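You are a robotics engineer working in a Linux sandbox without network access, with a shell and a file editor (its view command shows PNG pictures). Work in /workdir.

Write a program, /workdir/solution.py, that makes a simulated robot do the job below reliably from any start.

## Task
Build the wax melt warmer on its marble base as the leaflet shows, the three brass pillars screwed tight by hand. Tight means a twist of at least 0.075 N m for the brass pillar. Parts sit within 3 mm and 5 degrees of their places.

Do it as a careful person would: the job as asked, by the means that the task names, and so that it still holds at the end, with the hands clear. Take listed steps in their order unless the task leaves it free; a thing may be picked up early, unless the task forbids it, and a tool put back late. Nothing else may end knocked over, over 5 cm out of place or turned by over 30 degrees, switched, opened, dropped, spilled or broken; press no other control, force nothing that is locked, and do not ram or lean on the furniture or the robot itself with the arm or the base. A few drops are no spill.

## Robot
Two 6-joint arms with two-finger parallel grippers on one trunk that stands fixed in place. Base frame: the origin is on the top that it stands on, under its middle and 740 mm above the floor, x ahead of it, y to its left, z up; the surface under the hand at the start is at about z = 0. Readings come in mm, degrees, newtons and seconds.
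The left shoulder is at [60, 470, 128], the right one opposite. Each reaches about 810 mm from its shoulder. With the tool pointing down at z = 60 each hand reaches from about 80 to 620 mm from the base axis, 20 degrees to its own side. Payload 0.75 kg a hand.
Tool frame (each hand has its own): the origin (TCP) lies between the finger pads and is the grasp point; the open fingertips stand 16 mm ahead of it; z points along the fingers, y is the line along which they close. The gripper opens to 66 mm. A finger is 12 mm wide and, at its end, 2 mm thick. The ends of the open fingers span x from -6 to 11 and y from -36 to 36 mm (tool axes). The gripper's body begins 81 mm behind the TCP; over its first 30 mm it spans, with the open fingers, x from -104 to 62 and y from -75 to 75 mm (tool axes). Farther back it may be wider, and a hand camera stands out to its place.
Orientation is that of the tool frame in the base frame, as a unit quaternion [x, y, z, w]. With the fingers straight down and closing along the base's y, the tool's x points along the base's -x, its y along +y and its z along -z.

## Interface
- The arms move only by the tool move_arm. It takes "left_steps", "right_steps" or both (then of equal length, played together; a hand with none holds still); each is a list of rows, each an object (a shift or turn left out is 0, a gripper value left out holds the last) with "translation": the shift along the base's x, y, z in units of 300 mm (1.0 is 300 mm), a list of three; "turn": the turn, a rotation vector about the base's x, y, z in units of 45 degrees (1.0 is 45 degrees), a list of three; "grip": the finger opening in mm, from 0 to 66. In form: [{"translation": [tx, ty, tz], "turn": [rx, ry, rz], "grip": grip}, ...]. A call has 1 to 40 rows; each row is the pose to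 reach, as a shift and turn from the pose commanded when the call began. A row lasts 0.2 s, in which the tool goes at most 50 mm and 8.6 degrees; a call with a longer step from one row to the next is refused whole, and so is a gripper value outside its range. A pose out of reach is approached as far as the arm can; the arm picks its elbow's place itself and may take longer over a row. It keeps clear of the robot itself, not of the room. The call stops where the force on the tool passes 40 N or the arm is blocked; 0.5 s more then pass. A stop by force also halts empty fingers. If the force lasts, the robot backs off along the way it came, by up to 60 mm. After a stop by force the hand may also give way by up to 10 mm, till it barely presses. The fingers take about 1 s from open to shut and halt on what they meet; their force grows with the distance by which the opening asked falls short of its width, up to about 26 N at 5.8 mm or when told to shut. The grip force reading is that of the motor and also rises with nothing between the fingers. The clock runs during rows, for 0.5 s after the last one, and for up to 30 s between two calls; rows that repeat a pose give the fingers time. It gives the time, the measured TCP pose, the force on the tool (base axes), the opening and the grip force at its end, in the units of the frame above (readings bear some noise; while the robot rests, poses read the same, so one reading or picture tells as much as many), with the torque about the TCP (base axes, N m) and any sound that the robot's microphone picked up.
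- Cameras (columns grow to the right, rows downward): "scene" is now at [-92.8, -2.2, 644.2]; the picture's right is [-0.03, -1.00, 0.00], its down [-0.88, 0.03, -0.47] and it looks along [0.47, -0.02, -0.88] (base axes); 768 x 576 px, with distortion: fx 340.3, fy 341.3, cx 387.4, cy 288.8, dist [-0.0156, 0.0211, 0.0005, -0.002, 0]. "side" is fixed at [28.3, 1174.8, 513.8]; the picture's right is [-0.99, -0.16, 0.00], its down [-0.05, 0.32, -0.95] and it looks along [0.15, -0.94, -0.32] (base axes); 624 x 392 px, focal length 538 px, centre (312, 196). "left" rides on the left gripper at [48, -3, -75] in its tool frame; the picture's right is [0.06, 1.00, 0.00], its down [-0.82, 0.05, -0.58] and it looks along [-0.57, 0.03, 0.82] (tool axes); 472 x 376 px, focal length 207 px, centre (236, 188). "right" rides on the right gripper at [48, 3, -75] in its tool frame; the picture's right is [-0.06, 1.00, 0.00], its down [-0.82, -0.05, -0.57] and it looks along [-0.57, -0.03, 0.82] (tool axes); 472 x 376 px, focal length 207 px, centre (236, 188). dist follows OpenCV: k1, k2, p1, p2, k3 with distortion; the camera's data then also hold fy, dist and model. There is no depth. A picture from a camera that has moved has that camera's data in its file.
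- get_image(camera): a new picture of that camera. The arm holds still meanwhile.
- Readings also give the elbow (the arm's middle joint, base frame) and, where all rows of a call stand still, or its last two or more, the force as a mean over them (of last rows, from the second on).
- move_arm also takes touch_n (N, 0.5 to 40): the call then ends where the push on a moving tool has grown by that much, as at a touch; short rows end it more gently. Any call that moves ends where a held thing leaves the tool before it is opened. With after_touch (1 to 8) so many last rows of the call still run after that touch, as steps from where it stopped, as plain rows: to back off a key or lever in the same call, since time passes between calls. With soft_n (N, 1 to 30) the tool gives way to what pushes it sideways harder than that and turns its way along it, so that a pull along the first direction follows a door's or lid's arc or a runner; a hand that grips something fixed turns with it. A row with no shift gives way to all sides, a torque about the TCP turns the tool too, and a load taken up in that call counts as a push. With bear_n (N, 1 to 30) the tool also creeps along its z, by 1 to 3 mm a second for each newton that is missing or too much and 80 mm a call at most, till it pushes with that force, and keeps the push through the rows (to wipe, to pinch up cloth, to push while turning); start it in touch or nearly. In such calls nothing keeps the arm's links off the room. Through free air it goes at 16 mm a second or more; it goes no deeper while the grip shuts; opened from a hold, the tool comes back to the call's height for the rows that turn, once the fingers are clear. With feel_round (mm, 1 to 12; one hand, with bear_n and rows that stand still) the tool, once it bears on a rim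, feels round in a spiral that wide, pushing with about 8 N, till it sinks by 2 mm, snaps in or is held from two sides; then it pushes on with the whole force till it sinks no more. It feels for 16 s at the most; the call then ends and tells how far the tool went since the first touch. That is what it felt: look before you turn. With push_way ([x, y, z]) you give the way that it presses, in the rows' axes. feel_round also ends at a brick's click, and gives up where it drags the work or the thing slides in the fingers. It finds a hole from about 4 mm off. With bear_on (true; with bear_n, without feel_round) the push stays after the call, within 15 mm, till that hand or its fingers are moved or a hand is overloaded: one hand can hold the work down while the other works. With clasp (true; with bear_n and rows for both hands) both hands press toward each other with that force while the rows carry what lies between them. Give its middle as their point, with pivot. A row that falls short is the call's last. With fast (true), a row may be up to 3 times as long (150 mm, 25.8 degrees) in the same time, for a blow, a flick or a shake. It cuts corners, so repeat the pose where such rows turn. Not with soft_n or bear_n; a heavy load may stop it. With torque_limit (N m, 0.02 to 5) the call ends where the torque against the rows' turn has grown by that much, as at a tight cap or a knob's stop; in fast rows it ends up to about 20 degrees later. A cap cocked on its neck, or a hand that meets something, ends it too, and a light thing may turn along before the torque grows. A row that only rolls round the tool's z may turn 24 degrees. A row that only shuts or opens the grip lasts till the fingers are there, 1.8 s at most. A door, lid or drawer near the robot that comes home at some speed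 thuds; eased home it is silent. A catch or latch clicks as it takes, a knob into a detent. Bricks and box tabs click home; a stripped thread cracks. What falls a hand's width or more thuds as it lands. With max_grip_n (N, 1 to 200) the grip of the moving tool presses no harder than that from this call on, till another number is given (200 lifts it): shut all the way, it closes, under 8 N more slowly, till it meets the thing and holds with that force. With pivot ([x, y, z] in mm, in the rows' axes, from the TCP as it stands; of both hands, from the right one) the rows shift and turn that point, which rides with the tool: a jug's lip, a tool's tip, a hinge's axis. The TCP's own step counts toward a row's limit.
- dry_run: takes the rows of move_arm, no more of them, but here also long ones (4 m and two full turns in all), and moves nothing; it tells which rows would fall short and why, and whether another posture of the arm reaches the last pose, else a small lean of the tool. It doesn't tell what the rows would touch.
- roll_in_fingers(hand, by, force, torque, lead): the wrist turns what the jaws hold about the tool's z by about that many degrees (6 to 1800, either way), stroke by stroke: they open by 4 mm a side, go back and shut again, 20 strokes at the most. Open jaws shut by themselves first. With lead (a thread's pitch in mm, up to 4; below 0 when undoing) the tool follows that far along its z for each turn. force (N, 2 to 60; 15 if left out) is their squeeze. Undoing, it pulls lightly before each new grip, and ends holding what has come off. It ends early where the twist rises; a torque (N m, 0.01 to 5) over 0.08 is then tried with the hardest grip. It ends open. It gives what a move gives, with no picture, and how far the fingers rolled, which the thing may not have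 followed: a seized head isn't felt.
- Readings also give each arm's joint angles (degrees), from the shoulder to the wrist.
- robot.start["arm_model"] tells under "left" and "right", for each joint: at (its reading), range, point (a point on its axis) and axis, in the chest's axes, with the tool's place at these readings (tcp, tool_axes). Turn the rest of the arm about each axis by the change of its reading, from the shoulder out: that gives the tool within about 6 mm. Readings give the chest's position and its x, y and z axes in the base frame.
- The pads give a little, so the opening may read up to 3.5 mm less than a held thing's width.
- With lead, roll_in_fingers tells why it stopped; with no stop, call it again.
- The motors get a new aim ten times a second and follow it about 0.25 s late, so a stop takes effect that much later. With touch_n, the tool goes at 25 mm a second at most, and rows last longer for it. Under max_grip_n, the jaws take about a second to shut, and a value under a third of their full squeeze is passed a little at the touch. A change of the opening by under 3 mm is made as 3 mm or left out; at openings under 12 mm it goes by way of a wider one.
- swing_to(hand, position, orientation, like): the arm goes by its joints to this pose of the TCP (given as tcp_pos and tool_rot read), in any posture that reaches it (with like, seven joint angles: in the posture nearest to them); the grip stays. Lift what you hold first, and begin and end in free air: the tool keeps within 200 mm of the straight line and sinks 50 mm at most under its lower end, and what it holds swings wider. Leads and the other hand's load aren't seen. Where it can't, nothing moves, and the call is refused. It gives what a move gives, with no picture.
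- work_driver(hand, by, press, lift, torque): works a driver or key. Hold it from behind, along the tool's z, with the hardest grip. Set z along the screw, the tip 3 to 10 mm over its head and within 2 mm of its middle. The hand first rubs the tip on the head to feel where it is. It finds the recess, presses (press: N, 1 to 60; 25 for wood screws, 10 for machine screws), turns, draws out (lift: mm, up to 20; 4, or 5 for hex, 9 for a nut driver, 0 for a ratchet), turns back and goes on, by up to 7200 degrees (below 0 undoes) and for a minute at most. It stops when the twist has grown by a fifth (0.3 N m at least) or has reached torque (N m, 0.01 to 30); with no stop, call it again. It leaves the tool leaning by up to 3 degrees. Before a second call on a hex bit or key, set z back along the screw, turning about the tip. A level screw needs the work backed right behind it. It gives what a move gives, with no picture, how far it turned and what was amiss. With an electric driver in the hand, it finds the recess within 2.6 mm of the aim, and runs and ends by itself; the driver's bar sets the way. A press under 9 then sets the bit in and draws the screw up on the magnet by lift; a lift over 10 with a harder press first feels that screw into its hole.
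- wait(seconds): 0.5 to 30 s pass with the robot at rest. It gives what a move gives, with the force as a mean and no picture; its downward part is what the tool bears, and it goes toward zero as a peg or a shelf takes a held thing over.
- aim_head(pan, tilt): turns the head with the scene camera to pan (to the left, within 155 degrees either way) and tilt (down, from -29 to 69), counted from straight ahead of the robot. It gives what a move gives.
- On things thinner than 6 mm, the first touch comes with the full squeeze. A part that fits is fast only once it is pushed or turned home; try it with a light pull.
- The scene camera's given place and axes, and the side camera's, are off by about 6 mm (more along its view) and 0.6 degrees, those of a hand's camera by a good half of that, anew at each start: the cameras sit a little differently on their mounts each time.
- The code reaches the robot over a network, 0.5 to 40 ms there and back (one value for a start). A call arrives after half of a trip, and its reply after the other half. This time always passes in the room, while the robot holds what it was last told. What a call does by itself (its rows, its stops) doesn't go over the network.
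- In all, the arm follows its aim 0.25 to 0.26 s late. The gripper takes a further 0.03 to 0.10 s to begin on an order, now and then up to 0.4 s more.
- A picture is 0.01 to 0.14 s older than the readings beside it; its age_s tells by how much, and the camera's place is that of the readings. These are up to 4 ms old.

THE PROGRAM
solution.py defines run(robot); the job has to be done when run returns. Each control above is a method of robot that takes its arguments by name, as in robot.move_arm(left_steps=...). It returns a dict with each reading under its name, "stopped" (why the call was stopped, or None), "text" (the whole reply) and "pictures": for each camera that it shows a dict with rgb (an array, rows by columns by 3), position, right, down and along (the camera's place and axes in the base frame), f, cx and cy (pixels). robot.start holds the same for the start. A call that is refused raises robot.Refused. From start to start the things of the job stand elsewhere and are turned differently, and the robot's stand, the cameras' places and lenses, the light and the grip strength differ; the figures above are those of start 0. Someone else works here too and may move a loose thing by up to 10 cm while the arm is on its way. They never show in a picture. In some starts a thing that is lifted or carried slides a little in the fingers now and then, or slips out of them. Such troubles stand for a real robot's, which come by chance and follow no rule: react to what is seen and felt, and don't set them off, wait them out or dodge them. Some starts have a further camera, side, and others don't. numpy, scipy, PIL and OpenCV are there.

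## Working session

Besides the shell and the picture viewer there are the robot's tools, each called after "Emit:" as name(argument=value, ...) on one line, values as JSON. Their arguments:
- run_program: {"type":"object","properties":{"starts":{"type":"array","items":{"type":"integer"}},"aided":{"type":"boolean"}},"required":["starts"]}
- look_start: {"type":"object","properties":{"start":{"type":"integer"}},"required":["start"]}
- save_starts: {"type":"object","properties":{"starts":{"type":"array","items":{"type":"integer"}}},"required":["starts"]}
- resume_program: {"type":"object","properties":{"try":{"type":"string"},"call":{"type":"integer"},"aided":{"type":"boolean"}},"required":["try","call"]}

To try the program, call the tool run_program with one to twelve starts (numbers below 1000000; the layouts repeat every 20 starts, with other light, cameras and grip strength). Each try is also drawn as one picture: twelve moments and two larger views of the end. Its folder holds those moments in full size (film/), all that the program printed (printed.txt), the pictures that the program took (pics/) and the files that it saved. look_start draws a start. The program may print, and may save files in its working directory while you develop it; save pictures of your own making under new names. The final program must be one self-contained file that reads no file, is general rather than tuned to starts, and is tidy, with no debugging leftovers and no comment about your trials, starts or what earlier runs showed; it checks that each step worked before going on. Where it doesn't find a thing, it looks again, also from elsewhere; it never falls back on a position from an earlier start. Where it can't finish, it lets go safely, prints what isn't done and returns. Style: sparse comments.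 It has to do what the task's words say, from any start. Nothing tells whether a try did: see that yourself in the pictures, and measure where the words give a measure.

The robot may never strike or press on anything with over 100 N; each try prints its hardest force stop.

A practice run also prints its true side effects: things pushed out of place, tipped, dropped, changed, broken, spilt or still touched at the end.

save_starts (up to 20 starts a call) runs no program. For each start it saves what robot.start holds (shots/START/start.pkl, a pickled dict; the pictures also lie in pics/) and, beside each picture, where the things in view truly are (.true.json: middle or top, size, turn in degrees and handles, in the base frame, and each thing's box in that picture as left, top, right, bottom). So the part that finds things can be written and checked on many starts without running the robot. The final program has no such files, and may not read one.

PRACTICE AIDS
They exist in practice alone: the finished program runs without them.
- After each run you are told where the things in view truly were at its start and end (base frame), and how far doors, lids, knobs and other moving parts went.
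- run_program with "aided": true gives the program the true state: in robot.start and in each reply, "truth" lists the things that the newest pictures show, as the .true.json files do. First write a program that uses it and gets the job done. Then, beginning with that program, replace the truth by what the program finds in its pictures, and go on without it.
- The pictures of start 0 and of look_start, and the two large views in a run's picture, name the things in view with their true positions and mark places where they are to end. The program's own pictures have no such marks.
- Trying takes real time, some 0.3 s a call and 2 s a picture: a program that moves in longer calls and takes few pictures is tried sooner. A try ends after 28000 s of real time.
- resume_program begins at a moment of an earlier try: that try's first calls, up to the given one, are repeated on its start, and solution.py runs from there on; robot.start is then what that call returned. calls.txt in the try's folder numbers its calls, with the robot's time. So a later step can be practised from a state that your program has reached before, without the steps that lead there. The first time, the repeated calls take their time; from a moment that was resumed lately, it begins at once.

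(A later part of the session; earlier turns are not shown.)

View /workdir/v/a.png

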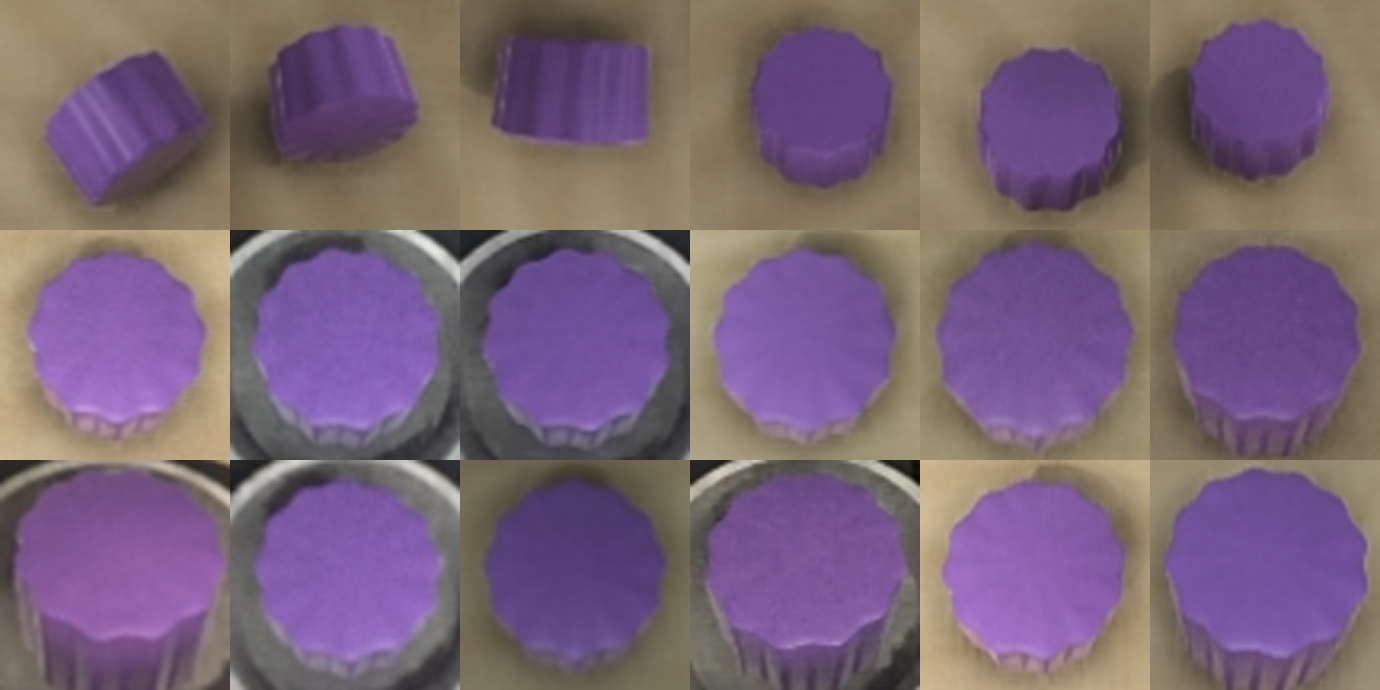

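```bash
cd /workdir && wc -l src/*.py && cat build.sh && cat src/a_kin.py src/b_vision.py
```

```text
  106 src/a_kin.py
  204 src/b_vision.py
  102 src/c_models.py
  214 src/d_arm.py
   66 src/e_scene.py
  668 src/f_job.py
 1360 total
#!/bin/sh
cd /workdir
cat src/*.py > core.py
cat core.py "$@" > solution.py
import copy
from contextlib import suppress

import cv2
import numpy as np
from scipy.ndimage import map_coordinates
from scipy.optimize import least_squares
from scipy.spatial import ConvexHull
from scipy.spatial.transform import Rotation

# Lengths are in mm, angles in degrees, poses are 4x4 matrices in the robot's base frame.

UP = np.array([0.0, 0.0, 1.0])
DOWN = np.diag([-1.0, 1.0, -1.0])
UPPER, FORE, HAND, CRANK = 305.85, 300.0, 199.7, 11.23
REACH, INWARD = 599.0, 75.0
norm = np.linalg.norm


def rot(v):
    return cv2.Rodrigues(np.radians(np.array(v, float)))[0]


def rotvec(R):
    v = np.array([R[2, 1] - R[1, 2], R[0, 2] - R[2, 0], R[1, 0] - R[0, 1]]) / 2
    if np.trace(R) < -0.9:
        return Rotation.from_matrix(R).as_rotvec(degrees=True)
    return v * heading([(np.trace(R) - 1) / 2, norm(v)]) / max(norm(v), 1e-15)


def rz(a):
    return rot([0, 0, a])


def ry(a):
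    return rot([0, a, 0])


def pose(R, p):
    T = np.eye(4)
    T[:3, :3], T[:3, 3] = R, p
    return T


def flat(x, y, z=0.0, yaw=0.0):
    return pose(rz(yaw), [x, y, z])


def inv(T):
    return pose(T[:3, :3].T, -T[:3, :3].T @ T[:3, 3])


def apply(T, P):
    return np.asarray(P, float) @ T[:3, :3].T + T[:3, 3]


def gap(A, B):
    """Shift and turn, in base axes, that take pose A to pose B."""
    return np.r_[B[:3, 3] - A[:3, 3], rotvec(B[:3, :3] @ A[:3, :3].T)]


def nudge(T, d):
    return pose(rot(d[3:6]) @ T[:3, :3], T[:3, 3] + d[:3])


def raised(T, dz):
    return flat(0, 0, dz) @ T


def wrap(a, period=360.0):
    return (a + period / 2) % period - period / 2


def heading(v):
    return np.degrees(np.arctan2(v[1], v[0]))


def lean(T):
    return np.degrees(np.arccos(min(1.0, abs(T[2, 2]))))


def fk(shoulder, q):
    A = rz(q[0])
    p = shoulder + A @ ry(q[1] + CRANK)[:, 2] * UPPER
    A = A @ ry(q[1] + q[2])
    p = p + A[:, 2] * FORE
    A = A @ rz(q[3]) @ ry(q[4]) @ rz(q[5])
    return pose(A, p + A[:, 2] * HAND)


def stretch(shoulder, T):
    return norm(T[:3, 3] - T[:3, 2] * HAND - shoulder)


def ik(shoulder, T):
    w = T[:3, 3] - T[:3, 2] * HAND - shoulder
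    bend = np.arccos(np.clip((w @ w - UPPER ** 2 - FORE ** 2) / (2 * UPPER * FORE), -1, 0.98))
    lift = heading([UPPER + FORE * np.cos(bend), FORE * np.sin(bend)])
    q0, q1, q2 = heading(w), heading([w[2], norm(w[:2])]) - lift - CRANK, np.degrees(bend) + CRANK
    W = (rz(q0) @ ry(q1 + q2)).T @ T[:3, :3]
    return np.array([q0, q1, q2, heading(W[:, 2]), heading([W[2, 2], norm(W[:2, 2])]), heading([-W[2, 0], W[2, 1]])])


def jacobian(shoulder, q):
    T = fk(shoulder, q)
    return np.array([gap(T, fk(shoulder, q + d)) for d in np.eye(6) * 0.02]).T / 0.02


# ---- Vision: outlines of known shapes are fitted to colour edges ----

# Weights of red, green and blue (each over the brightness) and of the log brightness.
TINTS = dict(brass=(0, 1, -1, 0), marble=(0, -1, 1, 0), teal=(-1, 1.3, -0.3, 0), red=(1, -1, 0, 0),
             purple=(0.3, -1, 0.7, 0), amber=(1, -1.6, 0.6, 0.1), wood=(1, -1, 0, -0.4),
             black=(0, 0, 0, -0.6), white=(-0.5, -0.7, 1.2, 0), china=(-0.5, -0.7, 1.2, 0.3))


class View:
    def __init__(self, picture, T=None):
        self.rgb = np.asarray(picture["rgb"])
        self.f = np.array([picture["f"], picture.get("fy", picture["f"])])
        self.c = np.array([picture["cx"], picture["cy"]]) - 0.5
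        if picture.get("dist") is not None:
            K = np.array([[self.f[0], 0, self.c[0]], [0, self.f[1], self.c[1]], [0, 0, 1]])
            self.rgb = cv2.undistort(self.rgb, K, np.array(picture["dist"], float))
        axes = np.array([picture["right"], picture["down"], picture["along"]]).T
        self.T = pose(rot(rotvec(axes)), picture["position"]) if T is None else T
        self.solids = []
        self.maps = {}

    def tint(self, name, blur=0.0):
        """How much each pixel has of a tint. The tint "hole" is its difference from what lies around it."""
        if (name, blur) not in self.maps:
            x = cv2.GaussianBlur(self.rgb.astype(np.float32), (0, 0), 0.6)
            if blur:
                m = cv2.GaussianBlur(self.tint(name), (0, 0), blur)
            elif name == "hole":
                d = np.log((x + 12) / (cv2.medianBlur(self.rgb, 31) + np.float32(12)))
                m = np.minimum(np.hypot(d.mean(2), 2 * (d[..., 0] - d[..., 2])), 0.35)
            else:
                y = x.mean(2) + 12
                m = x @ np.float32(TINTS[name][:3]) / y + np.log(y) * TINTS[name][3]
            self.maps[name, blur] = m
        return self.maps[name, blur]

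    def relief(self, P):
        """How sharply the brightness changes at these points."""
        logs = np.log(cv2.GaussianBlur(self.rgb.astype(np.float32), (0, 0), 0.8).mean(2) + 12)
        return sample(np.hypot(*np.gradient(logs)) ** 0.5, self.pixels(P))

    def pixels(self, P):
        C = apply(inv(self.T), P)
        return C[..., :2] / np.maximum(C[..., 2:], 1) * self.f + self.c

    def framed(self, uv):
        return ((uv > 3) & (uv < np.array(self.rgb.shape[1::-1]) - 4)).all(-1)

    def hidden(self, P, solids, tint=None):
        """Which points lie behind one of these (piece, pose) pairs, or before one of this tint."""
        out = np.zeros(len(P), bool)
        clear = 1 - 2.5 / norm(P - self.T[:3, 3], axis=1)
        for piece, T in solids:
            W = inv(T)
            eye = apply(W, self.T[:3, 3])
            rate = (apply(W, P) - eye) @ piece.planes[:, :3].T
            t = (piece.halo - piece.planes @ np.r_[eye, 1]) / np.where(rate == 0, 1e-9, rate)
            enter = np.where(rate < 0, t, 0).max(1)
            out |= enter < np.minimum(np.where(rate >= 0, t, 9).min(1), 9 if tint and piece.tint == tint else clear)
        return out


class Piece:
    """The convex hull of some points. Its outline counts in a range of heights, and where it lies within another's."""

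    def __init__(self, points, tint=None, sign=1, solid=True, heights=(-1e9, 1e9), within=None, halo=0.5):
        self.P, self.tint, self.sign, self.within, self.halo = points, tint, sign, within, halo
        self.heights = np.array(heights)
        self.planes = np.unique(ConvexHull(points).equations.round(4), axis=0) if solid else None

    def at(self, T):
        piece = copy.copy(self)
        piece.P, piece.heights = apply(T, self.P), self.heights + T[2, 3]
        piece.within = None if self.within is None else apply(T, self.within)
        piece.planes = None if self.planes is None else self.planes @ inv(T)
        return piece


def lathe(*profile, at=(0, 0), n=48):
    a = np.arange(n) * 2 * np.pi / n
    unit = np.c_[np.cos(a), np.sin(a)] * (1 + (np.pi / n) ** 2 / 3)
    return np.vstack([np.c_[unit * r + at, np.full(n, z)] for r, z in profile])


def box(xs, ys, zs):
    return np.array([[x, y, z] for x in xs for y in ys for z in zs], float)


def solids(model, T):
    return [(piece, T) for piece in model if piece.planes is not None]


def sample(image, uv):
    return map_coordinates(image, [uv[..., 1].ravel(), uv[..., 0].ravel()], order=1, mode="nearest").reshape(uv.shape[:-1])


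def silhouette(view, P):
    uv = view.pixels(P)
    k = cv2.convexHull(uv.astype(np.float32), returnPoints=False)[:, 0]
    side = np.roll(uv[k], -1, 0) - uv[k]
    length = norm(side, axis=1) + 1e-9
    return k, uv[k], length, side[:, ::-1] * [1, -1] / length[:, None]


def outline(view, model, T, spacing=3.0, masked=True):
    """For each piece: points of its visible outline (in the thing's frame) and their normals in the picture."""
    out = []
    for piece in model:
        if not piece.tint:
            continue
        world = apply(T, piece.P)
        k, _, length, normal = silhouette(view, world)
        ends = np.r_[0, np.cumsum(length)]
        along = np.arange(spacing / 2, ends[-1], max(spacing, ends[-1] / 800))
        i = np.searchsorted(ends, along) - 1
        depth = np.maximum(apply(inv(view.T), world[k])[:, 2], 1)
        a = (along - ends[i]) / length[i]
        a = (a * depth[i] / (a * depth[i] + (1 - a) * np.roll(depth, -1)[i]))[:, None]
        P = piece.P[k[i]] * (1 - a) + piece.P[np.roll(k, -1)[i]] * a
        world = apply(T, P)
        uv = view.pixels(world)
        ok = (P[:, 2] > piece.heights[0]) & (P[:, 2] < piece.heights[1])
        others = [s for s in solids(model, T) if s[0] is not piece] + (view.solids if masked else [])
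        ok[ok] = ~view.hidden(world[ok], others, piece.planes is not None and piece.tint)
        if masked:
            ok &= view.framed(uv)
        if piece.within is not None:
            _, corner, _, out_of = silhouette(view, apply(T, piece.within))
            ok &= (uv @ out_of.T - (corner * out_of).sum(1)).max(1) < 0
        if ok.any():
            out.append((piece, P[ok], normal[i[ok]] * piece.sign))
    return out


def edges(view, tint, uv, normal, reach):
    """Offset along each normal, and strength, of the nearest fall in this tint within each point's reach."""
    t = np.arange(-np.ceil(reach.max()) - 1.5, np.ceil(reach.max()) + 1.6, 0.5)
    line = uv[:, None] + t[:, None] * normal[:, None]
    across = (normal[:, ::-1] * [1, -1])[:, None]
    profile = sum(sample(view.tint(tint), line + s * across) for s in (-1, 0, 1)) / 3
    fall = profile[:, :-4] - profile[:, 4:]
    before, here, after, t = fall[:, :-2], fall[:, 1:-1], fall[:, 2:], t[3:-3]
    far = abs(t) / reach[:, None]
    peaks = np.where((here >= before) & (here > after) & (far <= 1), np.maximum(here, 0), 0)
    best = np.arange(len(uv)), np.argmax(np.sqrt(peaks) * (1 - 0.5 * far ** 2), 1)
    a, b, c = before[best], here[best], after[best]
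    return t[best[1]] + 0.25 * np.clip((a - c) / np.minimum(a - 2 * b + c, -1e-6), -1, 1), peaks[best]


def search(view, model, T, radius, step, yaws=(0,), blur=1.5):
    """The best place for the outline among level shifts and turns of T, and its score."""
    g = np.arange(-round(radius / step), round(radius / step) + 1) * step
    shifts = np.array([[x, y, 0] for x in g for y in g if np.hypot(x, y) <= radius + step / 2])
    best = (-1.0, T)
    for yaw in yaws:
        turned = nudge(T, [0, 0, 0, 0, 0, yaw])
        total, count = np.zeros(len(shifts)), 1
        for piece, P, normal in outline(view, model, turned, 5, masked=False):
            uv = view.pixels(apply(turned, P) + shifts[:, None])
            m = view.tint(piece.tint, blur)
            fall = sample(m, uv - normal * blur) - sample(m, uv + normal * blur)
            total += (np.maximum(fall / (abs(fall) + 0.08), -0.4) * view.framed(uv)).sum(1)
            count += len(P)
        i = np.argmax(total)
        if total[i] / count > best[0]:
            best = (total[i] / count, nudge(turned, np.r_[shifts[i], 0, 0, 0]))
    return best


def fit(view, model, T, sigma, reaches=(6, 4, 3, 2, 2), frame=None):
    """Refine a pose whose doubt in a frame is sigma. Gives it, the share of the outline that matches, and the count."""
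    x, prior = np.zeros(7), np.diag(np.r_[sigma, 0.3] ** -2.0)
    frame = T if frame is None else frame
    local = inv(frame) @ T

    def moved(x):
        return frame @ pose(rot(x[3:6]), x[:3]) @ local

    for widest in reaches:
        parts = outline(view, model, moved(x))
        if not parts:
            return T, 0.0, 0
        P, normal = (np.concatenate([part[i] for part in parts]) for i in (1, 2))
        tints = np.concatenate([[piece.tint] * len(points) for piece, points, _ in parts])

        def across(x):
            return (view.pixels(apply(moved(x), P)) * normal).sum(1) + x[6]

        J = np.array([across(x + d) - across(x) for d in np.eye(7) * 0.02]).T / 0.02
        doubt = norm(J[:, :6] * sigma, axis=1)
        reach = np.maximum(2, widest * doubt / doubt.max())
        uv, offset, strength = view.pixels(apply(moved(x), P)), np.zeros(len(P)), np.zeros(len(P))
        for tint in set(tints):
            k = tints == tint
            offset[k], strength[k] = edges(view, tint, uv[k], normal[k], reach[k])
        target = across(x) - x[6] + offset
        for tolerance in (0.5, 0.35, 0.25):
            miss = across(x) - target
            weight = np.clip(strength / 0.1, 0, 1) * (strength > 0.03) / (1 + (miss / (tolerance * reach)) ** 2) ** 2
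            x = x - np.linalg.solve(J.T @ (J * weight[:, None]) + prior, J.T @ (weight * miss) + prior @ x)
    good = (strength > 0.03) & (abs(across(x) - target) < 1.2)
    return moved(x), good.mean(), good.sum()
```

```bash
cd /workdir && cat src/c_models.py src/d_arm.py
```

```text
# ---- The things, each with its origin in the middle of its underside ----

DECK, SLOT_R, STUD_R = 18.0, 39.0, 56.0
THIRDS = (0, 120, 240)
HOLES, SLOTS = ([flat(0, y, z) for y in (-50, 0, 50)] for z in (6, 10))
STUDS = [flat(0, 0, 0, a) @ flat(STUD_R, 0, DECK + 3) for a in THIRDS]
CHANNELS = [flat(0, 0, 0, a + 60) @ flat(SLOT_R, 0, DECK, 90) for a in THIRDS]
STUD_DEPTH, CHANNEL_DEPTH, HOLE_DEPTH, SLOT_DEPTH = 7.0, 12.0, 16.0, 14.0
SCREW_GRIP = 59.0


def rim(r, z, tint, sign=1, at=(0, 0), n=48):
    return Piece(lathe((r, z), at=at, n=n), tint, sign, solid=False)


def sector(r0, r1, z0, z1, angle):
    return np.array([rz(angle + a) @ [r, 0, z] for a in (-15, 15) for r in (r0, r1 / np.cos(np.radians(15))) for z in (z0, z1)])


BASE = ([Piece(box((SLOT_R - 4.5, SLOT_R + 4.5), (-37, 37), (DECK, 30)) @ rz(a + 60).T, "brass") for a in THIRDS]
        + [Piece(lathe((26.75, DECK), (26.75, 23.2)), "brass", halo=-1.5),
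           Piece(lathe((70, 0), (70, DECK - 1.3), (68.7, DECK)), "marble", halo=-1.5),
           Piece(lathe((24.6, 23.2)), "brass", -1, False, within=lathe((23.6, DECK)))])
HOLDER = [rim(22.5, 26, "teal"), Piece(lathe((23, 0), (23, 25.5)), halo=0.2)]
LIGHT = [rim(17.9, 16, "red"), Piece(lathe((19, 0), (19, 16)), halo=0.2)]
PILLAR = [Piece(lathe((6.5, 0), (6.5, 95), n=24), "brass", halo=1.0), Piece(lathe((3, 95), (3, 101), (1, 105), n=8))]
CROWN = lathe(*[(r, z) for z in range(86, 105) for r in (1, 2.5, 4, 5.5) if r < 3 or z < 96], n=10)
PANE = [Piece(box((-33.7, 33.7), (-1.5, 1.5), (0, 76)), "amber")]
PANE_CORNERS = np.array([[x + d * step, y, z] for x, z, step in ((-33.7, 76, -1.2), (33.7, 76, 0.6), (33.7, 0, 1.2))
                         for d in (-3, -1.5, -0.6, 0.6, 1.5, 3) for y in (-3.3, -0.5, 0.5, 3.3)])
LEANING_PANE = [Piece(PANE[0].P, halo=2.0)]
PIN_HOLES = [rim(3.9, 5.8, "hole", 1, rz(a)[:2, 0] * STUD_R, 16) for a in THIRDS]
SECTORS = [Piece(sector(25.5, r, 0, z, a), halo=0) for r, z in ((67, 5), (27, 16.5)) for a in range(0, 360, 30)]
PLATE = [Piece(lathe((67.3, 0), (67.3, 5)), "black", solid=False), rim(24.85, 16.5, "white", -1)] + PIN_HOLES + SECTORS
DISH = [rim(30, 22.4, "china"), Piece(lathe((24, 0), (30, 6.5), (30, 22)), halo=-0.5)]
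WAX = [Piece(lathe((15.5, 0), (16.6, 17.6), (9, 20)), "purple")]
BLOCK = [Piece(box((-20.7, 20.7), (-74.8, 74.8), (0, 22)), "wood", halo=-1)]
STAND = ([Piece(box((-45, 45), (-75, 75), (0, 10)), "wood", halo=-1)]
         + [Piece(box((-40, 40), (-6, 6), (0, SLOT_DEPTH)), halo=0).at(slot) for slot in SLOTS])
LEAFLET = [Piece(np.array([[x, y, z] for y in (-210, 210) for x, z in ((0, 0), (193, 265), (196, 263), (4, 0))]),
                 "white", heights=(-1, 70))]
FINGER = np.array([[17.09, 21.69, -31.04], [7.7, 0.66, 15.85], [-1.62, -0.07, 13.88], [-22.1, 5.66, -42.42],
                   [19, 45, -50], [19, 45, -66], [-30, 8, -66], [-30, 45, -66]])
ROBOT = ([Piece(lathe((105, 0), (105, 20), at=(60, y), n=12)) for y in (-470, 470)]
         + [Piece(lathe((70, 0), (70, 150), at=(60, y), n=12)) for y in (-470, 470)]
         + [Piece(np.vstack([lathe((50, 0), (50, 80), n=12), lathe((25, 640), at=(-150, 0), n=12)]))])


def fingers(opening):
    return [Piece((FINGER + [0, opening / 2, 0]) * [1, side, 1], halo=1.0) for side in (1, -1)]


def finger_edges(opening):
    return [Piece(piece.P[:4], "black", solid=False, heights=(-25, 20)) for piece in fingers(opening)]


def hand_balls(opening):
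    """Balls (x, y, z, radius) that cover the hand, in the tool frame."""
    finger = [(2, 2, 11, 5), (2, 5, 0, 8), (7, 11, -20, 9), (-9, 9, -20, 9), (10, 20, -45, 12), (-14, 18, -45, 12),
              (8, 28, -70, 14), (-14, 28, -70, 14)]
    balls = [(x, side * (y + opening / 2), z, r) for x, y, z, r in finger for side in (1, -1)]
    balls += [(x, y, -98, 18) for x in (-15, 15) for y in (-50, -25, 0, 25, 50)]
    return np.array(balls + [(48, 0, -78, 14), (-88, 10, -110, 19), (-88, -10, -110, 19), (-55, 0, -125, 22),
                             (0, 0, -145, 45), (0, 0, -200, 45)], float)


class Thing:
    """A thing that stands on the table, sits on another thing or is held by an arm."""

    def __init__(self, name, model, colour, size, period=None, width=0.0, grip=0.0, force=200):
        self.name, self.model, self.colour, self.size, self.period = name, model, np.array(colour), size, period
        self.width, self.grip, self.force = width, grip, force
        self.height = max(piece.P[:, 2].max() for piece in model)
        self.parent, self.local, self.children = None, np.eye(4), []
        self.lost, self.likely, self.not_at = False, [], []
        self.misses, self.turned, self.crown = 0, 0.0, None

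    @property
    def T(self):
        return self.parent.T @ self.local if self.parent else self.local

    def put(self, T, parent=None):
        if self.parent:
            self.parent.children.remove(self)
        if parent:
            parent.children.append(self)
        self.parent, self.local = parent, inv(parent.T) @ T if parent else T

    def family(self):
        return [self] + [thing for child in self.children for thing in child.family()]

    def assembly(self):
        return self.model + [piece.at(child.local) for child in self.children
                             for piece in (LEANING_PANE if self.model is BASE and child.model is PANE else child.assembly())]

    def root(self):
        return self.parent.root() if isinstance(self.parent, Thing) else self

    def yaws(self, step):
        return np.arange(0, self.period, step) if self.period else [0]


# ---- Arms ----

MOUNTS = dict(left=pose(rot([-28.08, -26.47, 83.62]), [47.75, -2.9, -75.21]),
              right=pose(rot([-26.84, -28.56, 90.19]), [48.01, 3.11, -75.19]))


class Trouble(Exception):
    """Something went wrong that may be put right."""


class Failure(Exception):
    """The job cannot go on."""


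class Arm:
    """An arm whose joint offsets and camera mount are measured, and whose joint friction is fed forward."""

    def __init__(self, robot, side):
        self.robot, self.side = robot, side
        self.sign = 1 if side == "left" else -1
        self.shoulder = np.array([60.0, 470.0 * self.sign, 128.0])
        self.offset, self.mount, self.finger_mount = np.zeros(6), MOUNTS[side], MOUNTS[side]
        self.width = np.array([0.3, 1.1, 0.72, 0.15, 0.24, 0.25])
        self.bias, self.way = np.zeros(6), np.zeros(6)
        self.children, self.stops = [], []
        self.parked, self.adrift, self.shut = False, True, False
        self.read(robot.start)
        self.command = self.q + self.band(self.q)[0]
        self.find_mount(robot.start["pictures"][side])

    def read(self, reply):
        q = np.array(reply[self.side + "_joint angles"])[[0, 1, 3, 4, 5, 6]]
        q = q * ([-1, 1, 1, -1, 1, -1] if self.side == "left" else 1)
        J = jacobian(self.shoulder, q)[:3]
        miss = reply[self.side + "_tcp_pos"] - fk(self.shoulder, q)[:3, 3]
        self.q = q + J.T @ np.linalg.solve(J @ J.T + np.eye(3), miss)
        self.opening = reply[self.side + "_opening"]
        self.reply = reply

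    @property
    def T(self):
        return fk(self.shoulder, self.q + self.offset)

    def azimuth(self, p):
        return heading(p[:2] - self.shoulder[:2])

    def aim(self, p, yaw=0.0, tilt=0.0):
        """The tool at p, turned by yaw from the arm's own direction and tilted to point away from the shoulder."""
        return pose(rz(self.azimuth(p)) @ ry(-tilt) @ rz(yaw) @ DOWN, p)

    def reaches(self, T, margin=0.0):
        q = ik(self.shoulder, T)
        return (stretch(self.shoulder, T) < REACH - margin and self.inward(q) < INWARD and -95 < q[1] < 66
                and q[2] < 165 and abs(q[3]) < 100 and 10 < q[4] < 121 and abs(q[5]) < 160)

    def inward(self, q):
        return (self.offset[0] - q[0]) * self.sign

    def holds(self, thing):
        return max(0.9, thing.width - 4.5) < self.opening < thing.width + 2.5

    def eased(self, T, pivot=None):
        """T, tilted about a point as far as it takes to reach it."""
        pivot = T[:3, 3] if pivot is None else pivot
        for _ in range(60):
            q = ik(self.shoulder, T)
            far, across = stretch(self.shoulder, T) > REACH or q[4] > 121, self.inward(q) > INWARD
            if not (far or across):
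                break
            R = rot(rz(self.azimuth(pivot)) @ [-self.sign * int(across), -int(far), 0])
            T = pose(R, pivot - R @ pivot) @ T
        return T

    def polar(self, T):
        """Radius, azimuth and height of the tool, then its tilt (two numbers) and roll in the arm's plane."""
        p, a = T[:3, 3], self.azimuth(T[:3, 3])
        R = rz(-a) @ T[:3, :3] @ DOWN
        swing = np.cross(UP, R[:, 2])
        swing *= heading([R[2, 2], norm(swing)]) / max(norm(swing), 1e-12)
        return np.r_[norm(p[:2] - self.shoulder[:2]), a, p[2], swing[:2], heading((rot(-swing) @ R)[:, 0])]

    def between(self, start, goal, shares):
        a, b = self.polar(start), self.polar(goal)
        return [pose(rz(w[1]) @ rot([w[3], w[4], 0]) @ rz(w[5]) @ DOWN, np.r_[self.shoulder[:2], w[2]] + rz(w[1])[:, 0] * w[0])
                for w in a + np.outer(shares, b - a)]

    def path(self, start, goal, speed):
        length = max(norm(goal[:3, 3] - start[:3, 3]), norm((self.polar(goal) - self.polar(start))[3:]) * 3.5)
        n = int(max(2, np.ceil(length / speed * 7.5), min(6, np.sqrt(length) * 1.3)))
        t = np.arange(1, n + 1) / n
        return self.between(start, goal, t * t * (3 - 2 * t))

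    def band(self, q):
        """Middle and half width of each joint's dead band between command and rest."""
        load = np.sin(np.radians(q[1] + CRANK)) + 0.55 * np.sin(np.radians(q[1] + q[2]))
        return self.bias + [0, -1.1 * load, 0, 0, 0, 0], self.width * [1, 0.9 + abs(load), 1, 1, 1, 1] / 2

    def anchor(self):
        """Give an absolute pose, so that the commanded one is known exactly from here on."""
        self.bias, self.adrift = np.zeros(6), False
        self.command = self.q + self.band(self.q)[0]
        T = fk(self.shoulder, self.command)
        with suppress(self.robot.Refused):
            self.read(self.robot.swing_to(hand=self.side, position=list(T[:3, 3]), like=self.reply[self.side + "_joint angles"],
                                          orientation=list(Rotation.from_matrix(T[:3, :3]).as_quat())))

    def send(self, commands, hold=2, grip=None, **options):
        """Play joint commands as rows. False if they end at the torque limit; any other stop is trouble."""
        chain = [self.command]
        for b in commands:
            a = chain[-1]
            step = gap(fk(self.shoulder, a), fk(self.shoulder, b))
            n = int(max(norm(step[:3]) / 45, norm(step[3:]) / 7.5) if (a[:5] != b[:5]).any() else abs(b[5] - a[5]) / 23) + 1
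            chain += [a + (b - a) * (i + 1) / n for i in range(n - 1)] + [b]
        chain += chain[-1:] * hold
        while len(chain) > 1:
            steps = [gap(fk(self.shoulder, chain[0]), fk(self.shoulder, q)) for q in chain[1:41]]
            n = next((i for i, d in enumerate(steps) if norm(d[3:]) > 155), len(steps))
            rows = [dict(translation=list(d[:3] / 300), turn=list(d[3:] / 45)) for d in steps[:n]]
            if grip is not None:
                rows[0]["grip"], self.shut = float(grip), grip == 0
            lead = chain[0] - self.q
            self.read(self.robot.move_arm(**{self.side + "_steps": rows}, **options))
            chain, why = chain[n:], self.reply["stopped"] or "out of reach" * ("out of reach" in self.reply["text"])
            self.command = self.q + lead if why else chain[0]
            self.adrift |= bool(why)
            if why and "torque grew" in why:
                return False
            if why:
                raise Trouble(why)
        return True

    def move(self, *goals, speed=150, **options):
        return self.follow([T for a, b in zip((self.T, *goals), goals) for T in self.path(a, b, speed)], **options)

    def follow(self, poses, free=True, **options):
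        """Go through these poses, each joint led by its dead band; in free air, learn where the bands lie."""
        aim, way, self.parked = self.q.copy(), self.way.copy(), False
        middle, half = self.band(aim)
        slack, run, commands = np.clip(self.command - aim - middle, -half, half), np.zeros(6), []
        for T in poses:
            q = ik(self.shoulder, T) - self.offset
            middle, half = self.band(q)
            go, sense = abs(q - aim) > 0.04, np.sign(q - aim)
            run[go & (sense != way)] = 0
            run[go] += abs(q - aim)[go]
            way[go], aim[go] = sense[go], q[go]
            slack = np.where(go, way * half, slack)
            commands.append(aim + middle + slack)
        self.way = way
        done = self.send(commands, **options)
        if free:
            middle, half = self.band(self.q)
            lead, slid = self.command - middle - self.q, (run > 0) & (run - (aim - self.q) * way > 0.06)
            miss = lead - np.where(slid, way * half, np.clip(lead, -half, half))
            self.bias = self.bias + miss - 0.55 * np.clip(miss, -0.4, 0.4)
        return done

    def roll(self, angle, step=22.0, **options):
        angles = np.linspace(self.command[5], angle, int(abs(angle - self.command[5]) / step) + 2)[1:]
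        return self.send([np.r_[self.command[:5], a] for a in angles], hold=0, **options)

    def relax(self, press, **options):
        """Command the middle of the dead bands, so that shaking leaves the arm where it is; press leans it downward."""
        middle, half = self.band(self.q)
        self.send([self.q + middle + half * [0, press, 0, 0, 0, 0]], **options)

    def settle(self, goal, point, tolerance, tries=5):
        """Correct until a point that rides with the tool is that close, sideways, to where the goal puts it."""
        local = apply(inv(goal), point)
        for attempt in range(tries + 1):
            miss = apply(self.T, local) - point
            if attempt == tries or (norm(miss[:2]) < tolerance and abs(miss[2]) < 2 + tolerance and norm(gap(self.T, goal)[3:]) < 1.5):
                return attempt
            self.move(goal, speed=40)

    def grip(self, opening, force=200):
        for again in range(6):
            before = self.opening
            self.send([self.command], hold=0, grip=opening, max_grip_n=force)
            if abs(self.opening - opening) < 0.8 or (again and abs(self.opening - before) < 0.4):
                break

    def look(self):
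        view = View(self.robot.get_image(camera=self.side)["pictures"][self.side], self.T @ self.mount)
        view.solids = solids(fingers(self.opening), self.T)
        return view

    def find_mount(self, picture):
        """The open fingers in the hand's picture tell where its camera sits."""
        view, model = View(picture, self.mount), finger_edges(self.opening)
        _, T = max((search(view, model, flat(0, 0, z), 8, 1, blur=3) for z in range(-8, 9, 2)), key=lambda r: r[0])
        T, share, _ = fit(view, model, T, [4, 4, 4, 0.4, 0.4, 0.4], (8, 6, 4, 3, 2, 2))
        if share > 0.4:
            self.mount = self.finger_mount = inv(T) @ self.mount


def calibrate(arms, sightings):
    """Fit joint offsets and mounts to (arm, joint angles, base in the camera's frame). Gives the base and the worst miss."""
    doubt = np.tile([1.2, 1.5, 2, 2.5, 2.5, 2.5, 0.5, 0.5, 0.5, 0.25, 0.25, 0.25], len(arms))

    def misses(x):
        base, own = flat(x[-3], x[-2], 0, x[-1]), dict(zip(arms, x[:-3].reshape(-1, 12)))
        return np.concatenate([gap(base, fk(arm.shoulder, q + own[arm][:6]) @ nudge(arm.finger_mount, own[arm][6:]) @ seen)
                               / [0.5, 0.5, 0.8, 0.4, 0.4, 0.25] for arm, q, seen in sightings] + [x[:-3] / doubt])

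    arm, q, seen = sightings[0]
    first = fk(arm.shoulder, q) @ arm.mount @ seen
    x = least_squares(misses, np.r_[0 * doubt, first[:2, 3], heading(first[:, 0])], loss="soft_l1", f_scale=2).x
    for arm, own in zip(arms, x[:-3].reshape(-1, 12)):
        arm.offset, arm.mount = own[:6], nudge(arm.finger_mount, own[6:])
    return flat(x[-3], x[-2], 0, x[-1]), abs(misses(x)).max()
```

```bash
cd /workdir && cat src/e_scene.py
```

```text
# ---- The table as the head camera sees it ----

CELL = 3.0
TABLE = np.stack(np.meshgrid(np.arange(60, 690, CELL), np.arange(-560, 560, CELL), [0.0], indexing="ij"), -1)[:, :, 0]


def find_leaflet(view):
    _, T = max((search(view, LEAFLET, flat(520, y), 150, 5, range(-16, 17, 4), blur=2.5) for y in (-100, 50, 200)),
               key=lambda found: found[0])
    return fit(view, LEAFLET, T, [10, 10, 0.1, 0.01, 0.01, 4])[0]


def open_table(view):
    """The cells of the table that no known thing covers in this picture."""
    covered = np.zeros(view.rgb.shape[:2], np.uint8)
    for piece, T in view.solids:
        cv2.fillConvexPoly(covered, silhouette(view, apply(T, piece.P))[1].round().astype(np.int32), 1)
    uv = view.pixels(TABLE)
    return view.framed(uv) & (sample(cv2.dilate(covered, np.ones((5, 5))).astype(np.float32), uv) == 0)


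def table_colours(view, free):
    """Log brightness, red over green and green over blue of each cell, against the bare table's."""
    logs = np.log(cv2.GaussianBlur(view.rgb.astype(np.float32), (0, 0), 0.7) + 12)
    r, g, b = (sample(logs[..., c], view.pixels(TABLE)) for c in range(3))
    colours = np.stack([(r + g + b) / 3, r - g, g - b], -1)
    return colours - np.median(colours[free], 0)


def find_on_table(view, thing):
    """The best match for a thing among the spots that have its colour and size, with its score."""
    free = open_table(view)
    off = (table_colours(view, free) - thing.colour) / ([0.25, 0.05, 0.05] + abs(thing.colour) * [0, 0.25, 0.15])
    alike = (np.exp(-(off ** 2).sum(-1) / 2) * free).astype(np.float32)
    width = thing.size / CELL
    spots = cv2.GaussianBlur(alike, (0, 0), 0.6 * width) - cv2.GaussianBlur(alike, (0, 0), 1.5 * width)
    peaks = np.argwhere((spots == cv2.dilate(spots, np.ones((13, 13)))) & (spots > max(0.03, 0.25 * spots.max())))
    strength = spots[tuple(peaks.T)]
    model, best = thing.assembly(), (0.0, None)
    for i in np.argsort(-strength)[:4]:
        spot = TABLE[tuple(peaks[i])]
        spot = spot + (view.T[:3, 3] - spot) * min(thing.height, 18) / view.T[2, 3]
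        _, T = search(view, model, flat(*spot[:2]), 57 if thing.period else 18, 3, thing.yaws(6))
        T = fit(view, model, T, [4, 4, 0.1, 0.01, 0.01, 4 if thing.period else 0.01], (3, 2, 2))[0]
        score = search(view, model, T, 0, 1, blur=1.0)[0] * min(1.0, strength[i] / 0.25) ** 0.5
        score *= 0.5 ** sum(norm(T[:2, 3] - p) < 30 for p in thing.not_at)
        best = max(best, (score, T), key=lambda found: found[0])
    return best


def make_things():
    wood, white = (-0.75, 0.19, 0.14), (0.08, -0.08, -0.18)
    things = dict(base=Thing("marble base", BASE, white, 70, 120),
                  stand=Thing("pane stand", STAND, wood, 50, 180),
                  block=Thing("pillar block", BLOCK, wood, 25, 180),
                  plate=Thing("top plate", PLATE, (-0.96, -0.1, -0.24), 68, 120, width=55.5, grip=23),
                  holder=Thing("teal holder", HOLDER, (-0.45, -0.62, -0.23), 23, width=46, grip=26),
                  light=Thing("night light", LIGHT, (-0.45, 0.75, -0.11), 18, width=38, grip=24.5, force=10),
                  dish=Thing("melt dish", DISH, white, 30, width=60, grip=25),
                  wax=Thing("wax melt", WAX, (-0.2, 0.21, -0.73), 17, width=33, grip=26.5, force=10))
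    for hole, slot in zip(HOLES, SLOTS):
        Thing("brass pillar", PILLAR, (-0.4, 0.2, 0.6), 8, width=14, grip=75).put(hole, things["block"])
        Thing("amber pane", PANE, (-0.6, 0.47, 0.45), 30, 180, width=3, grip=62).put(slot, things["stand"])
    return things
```

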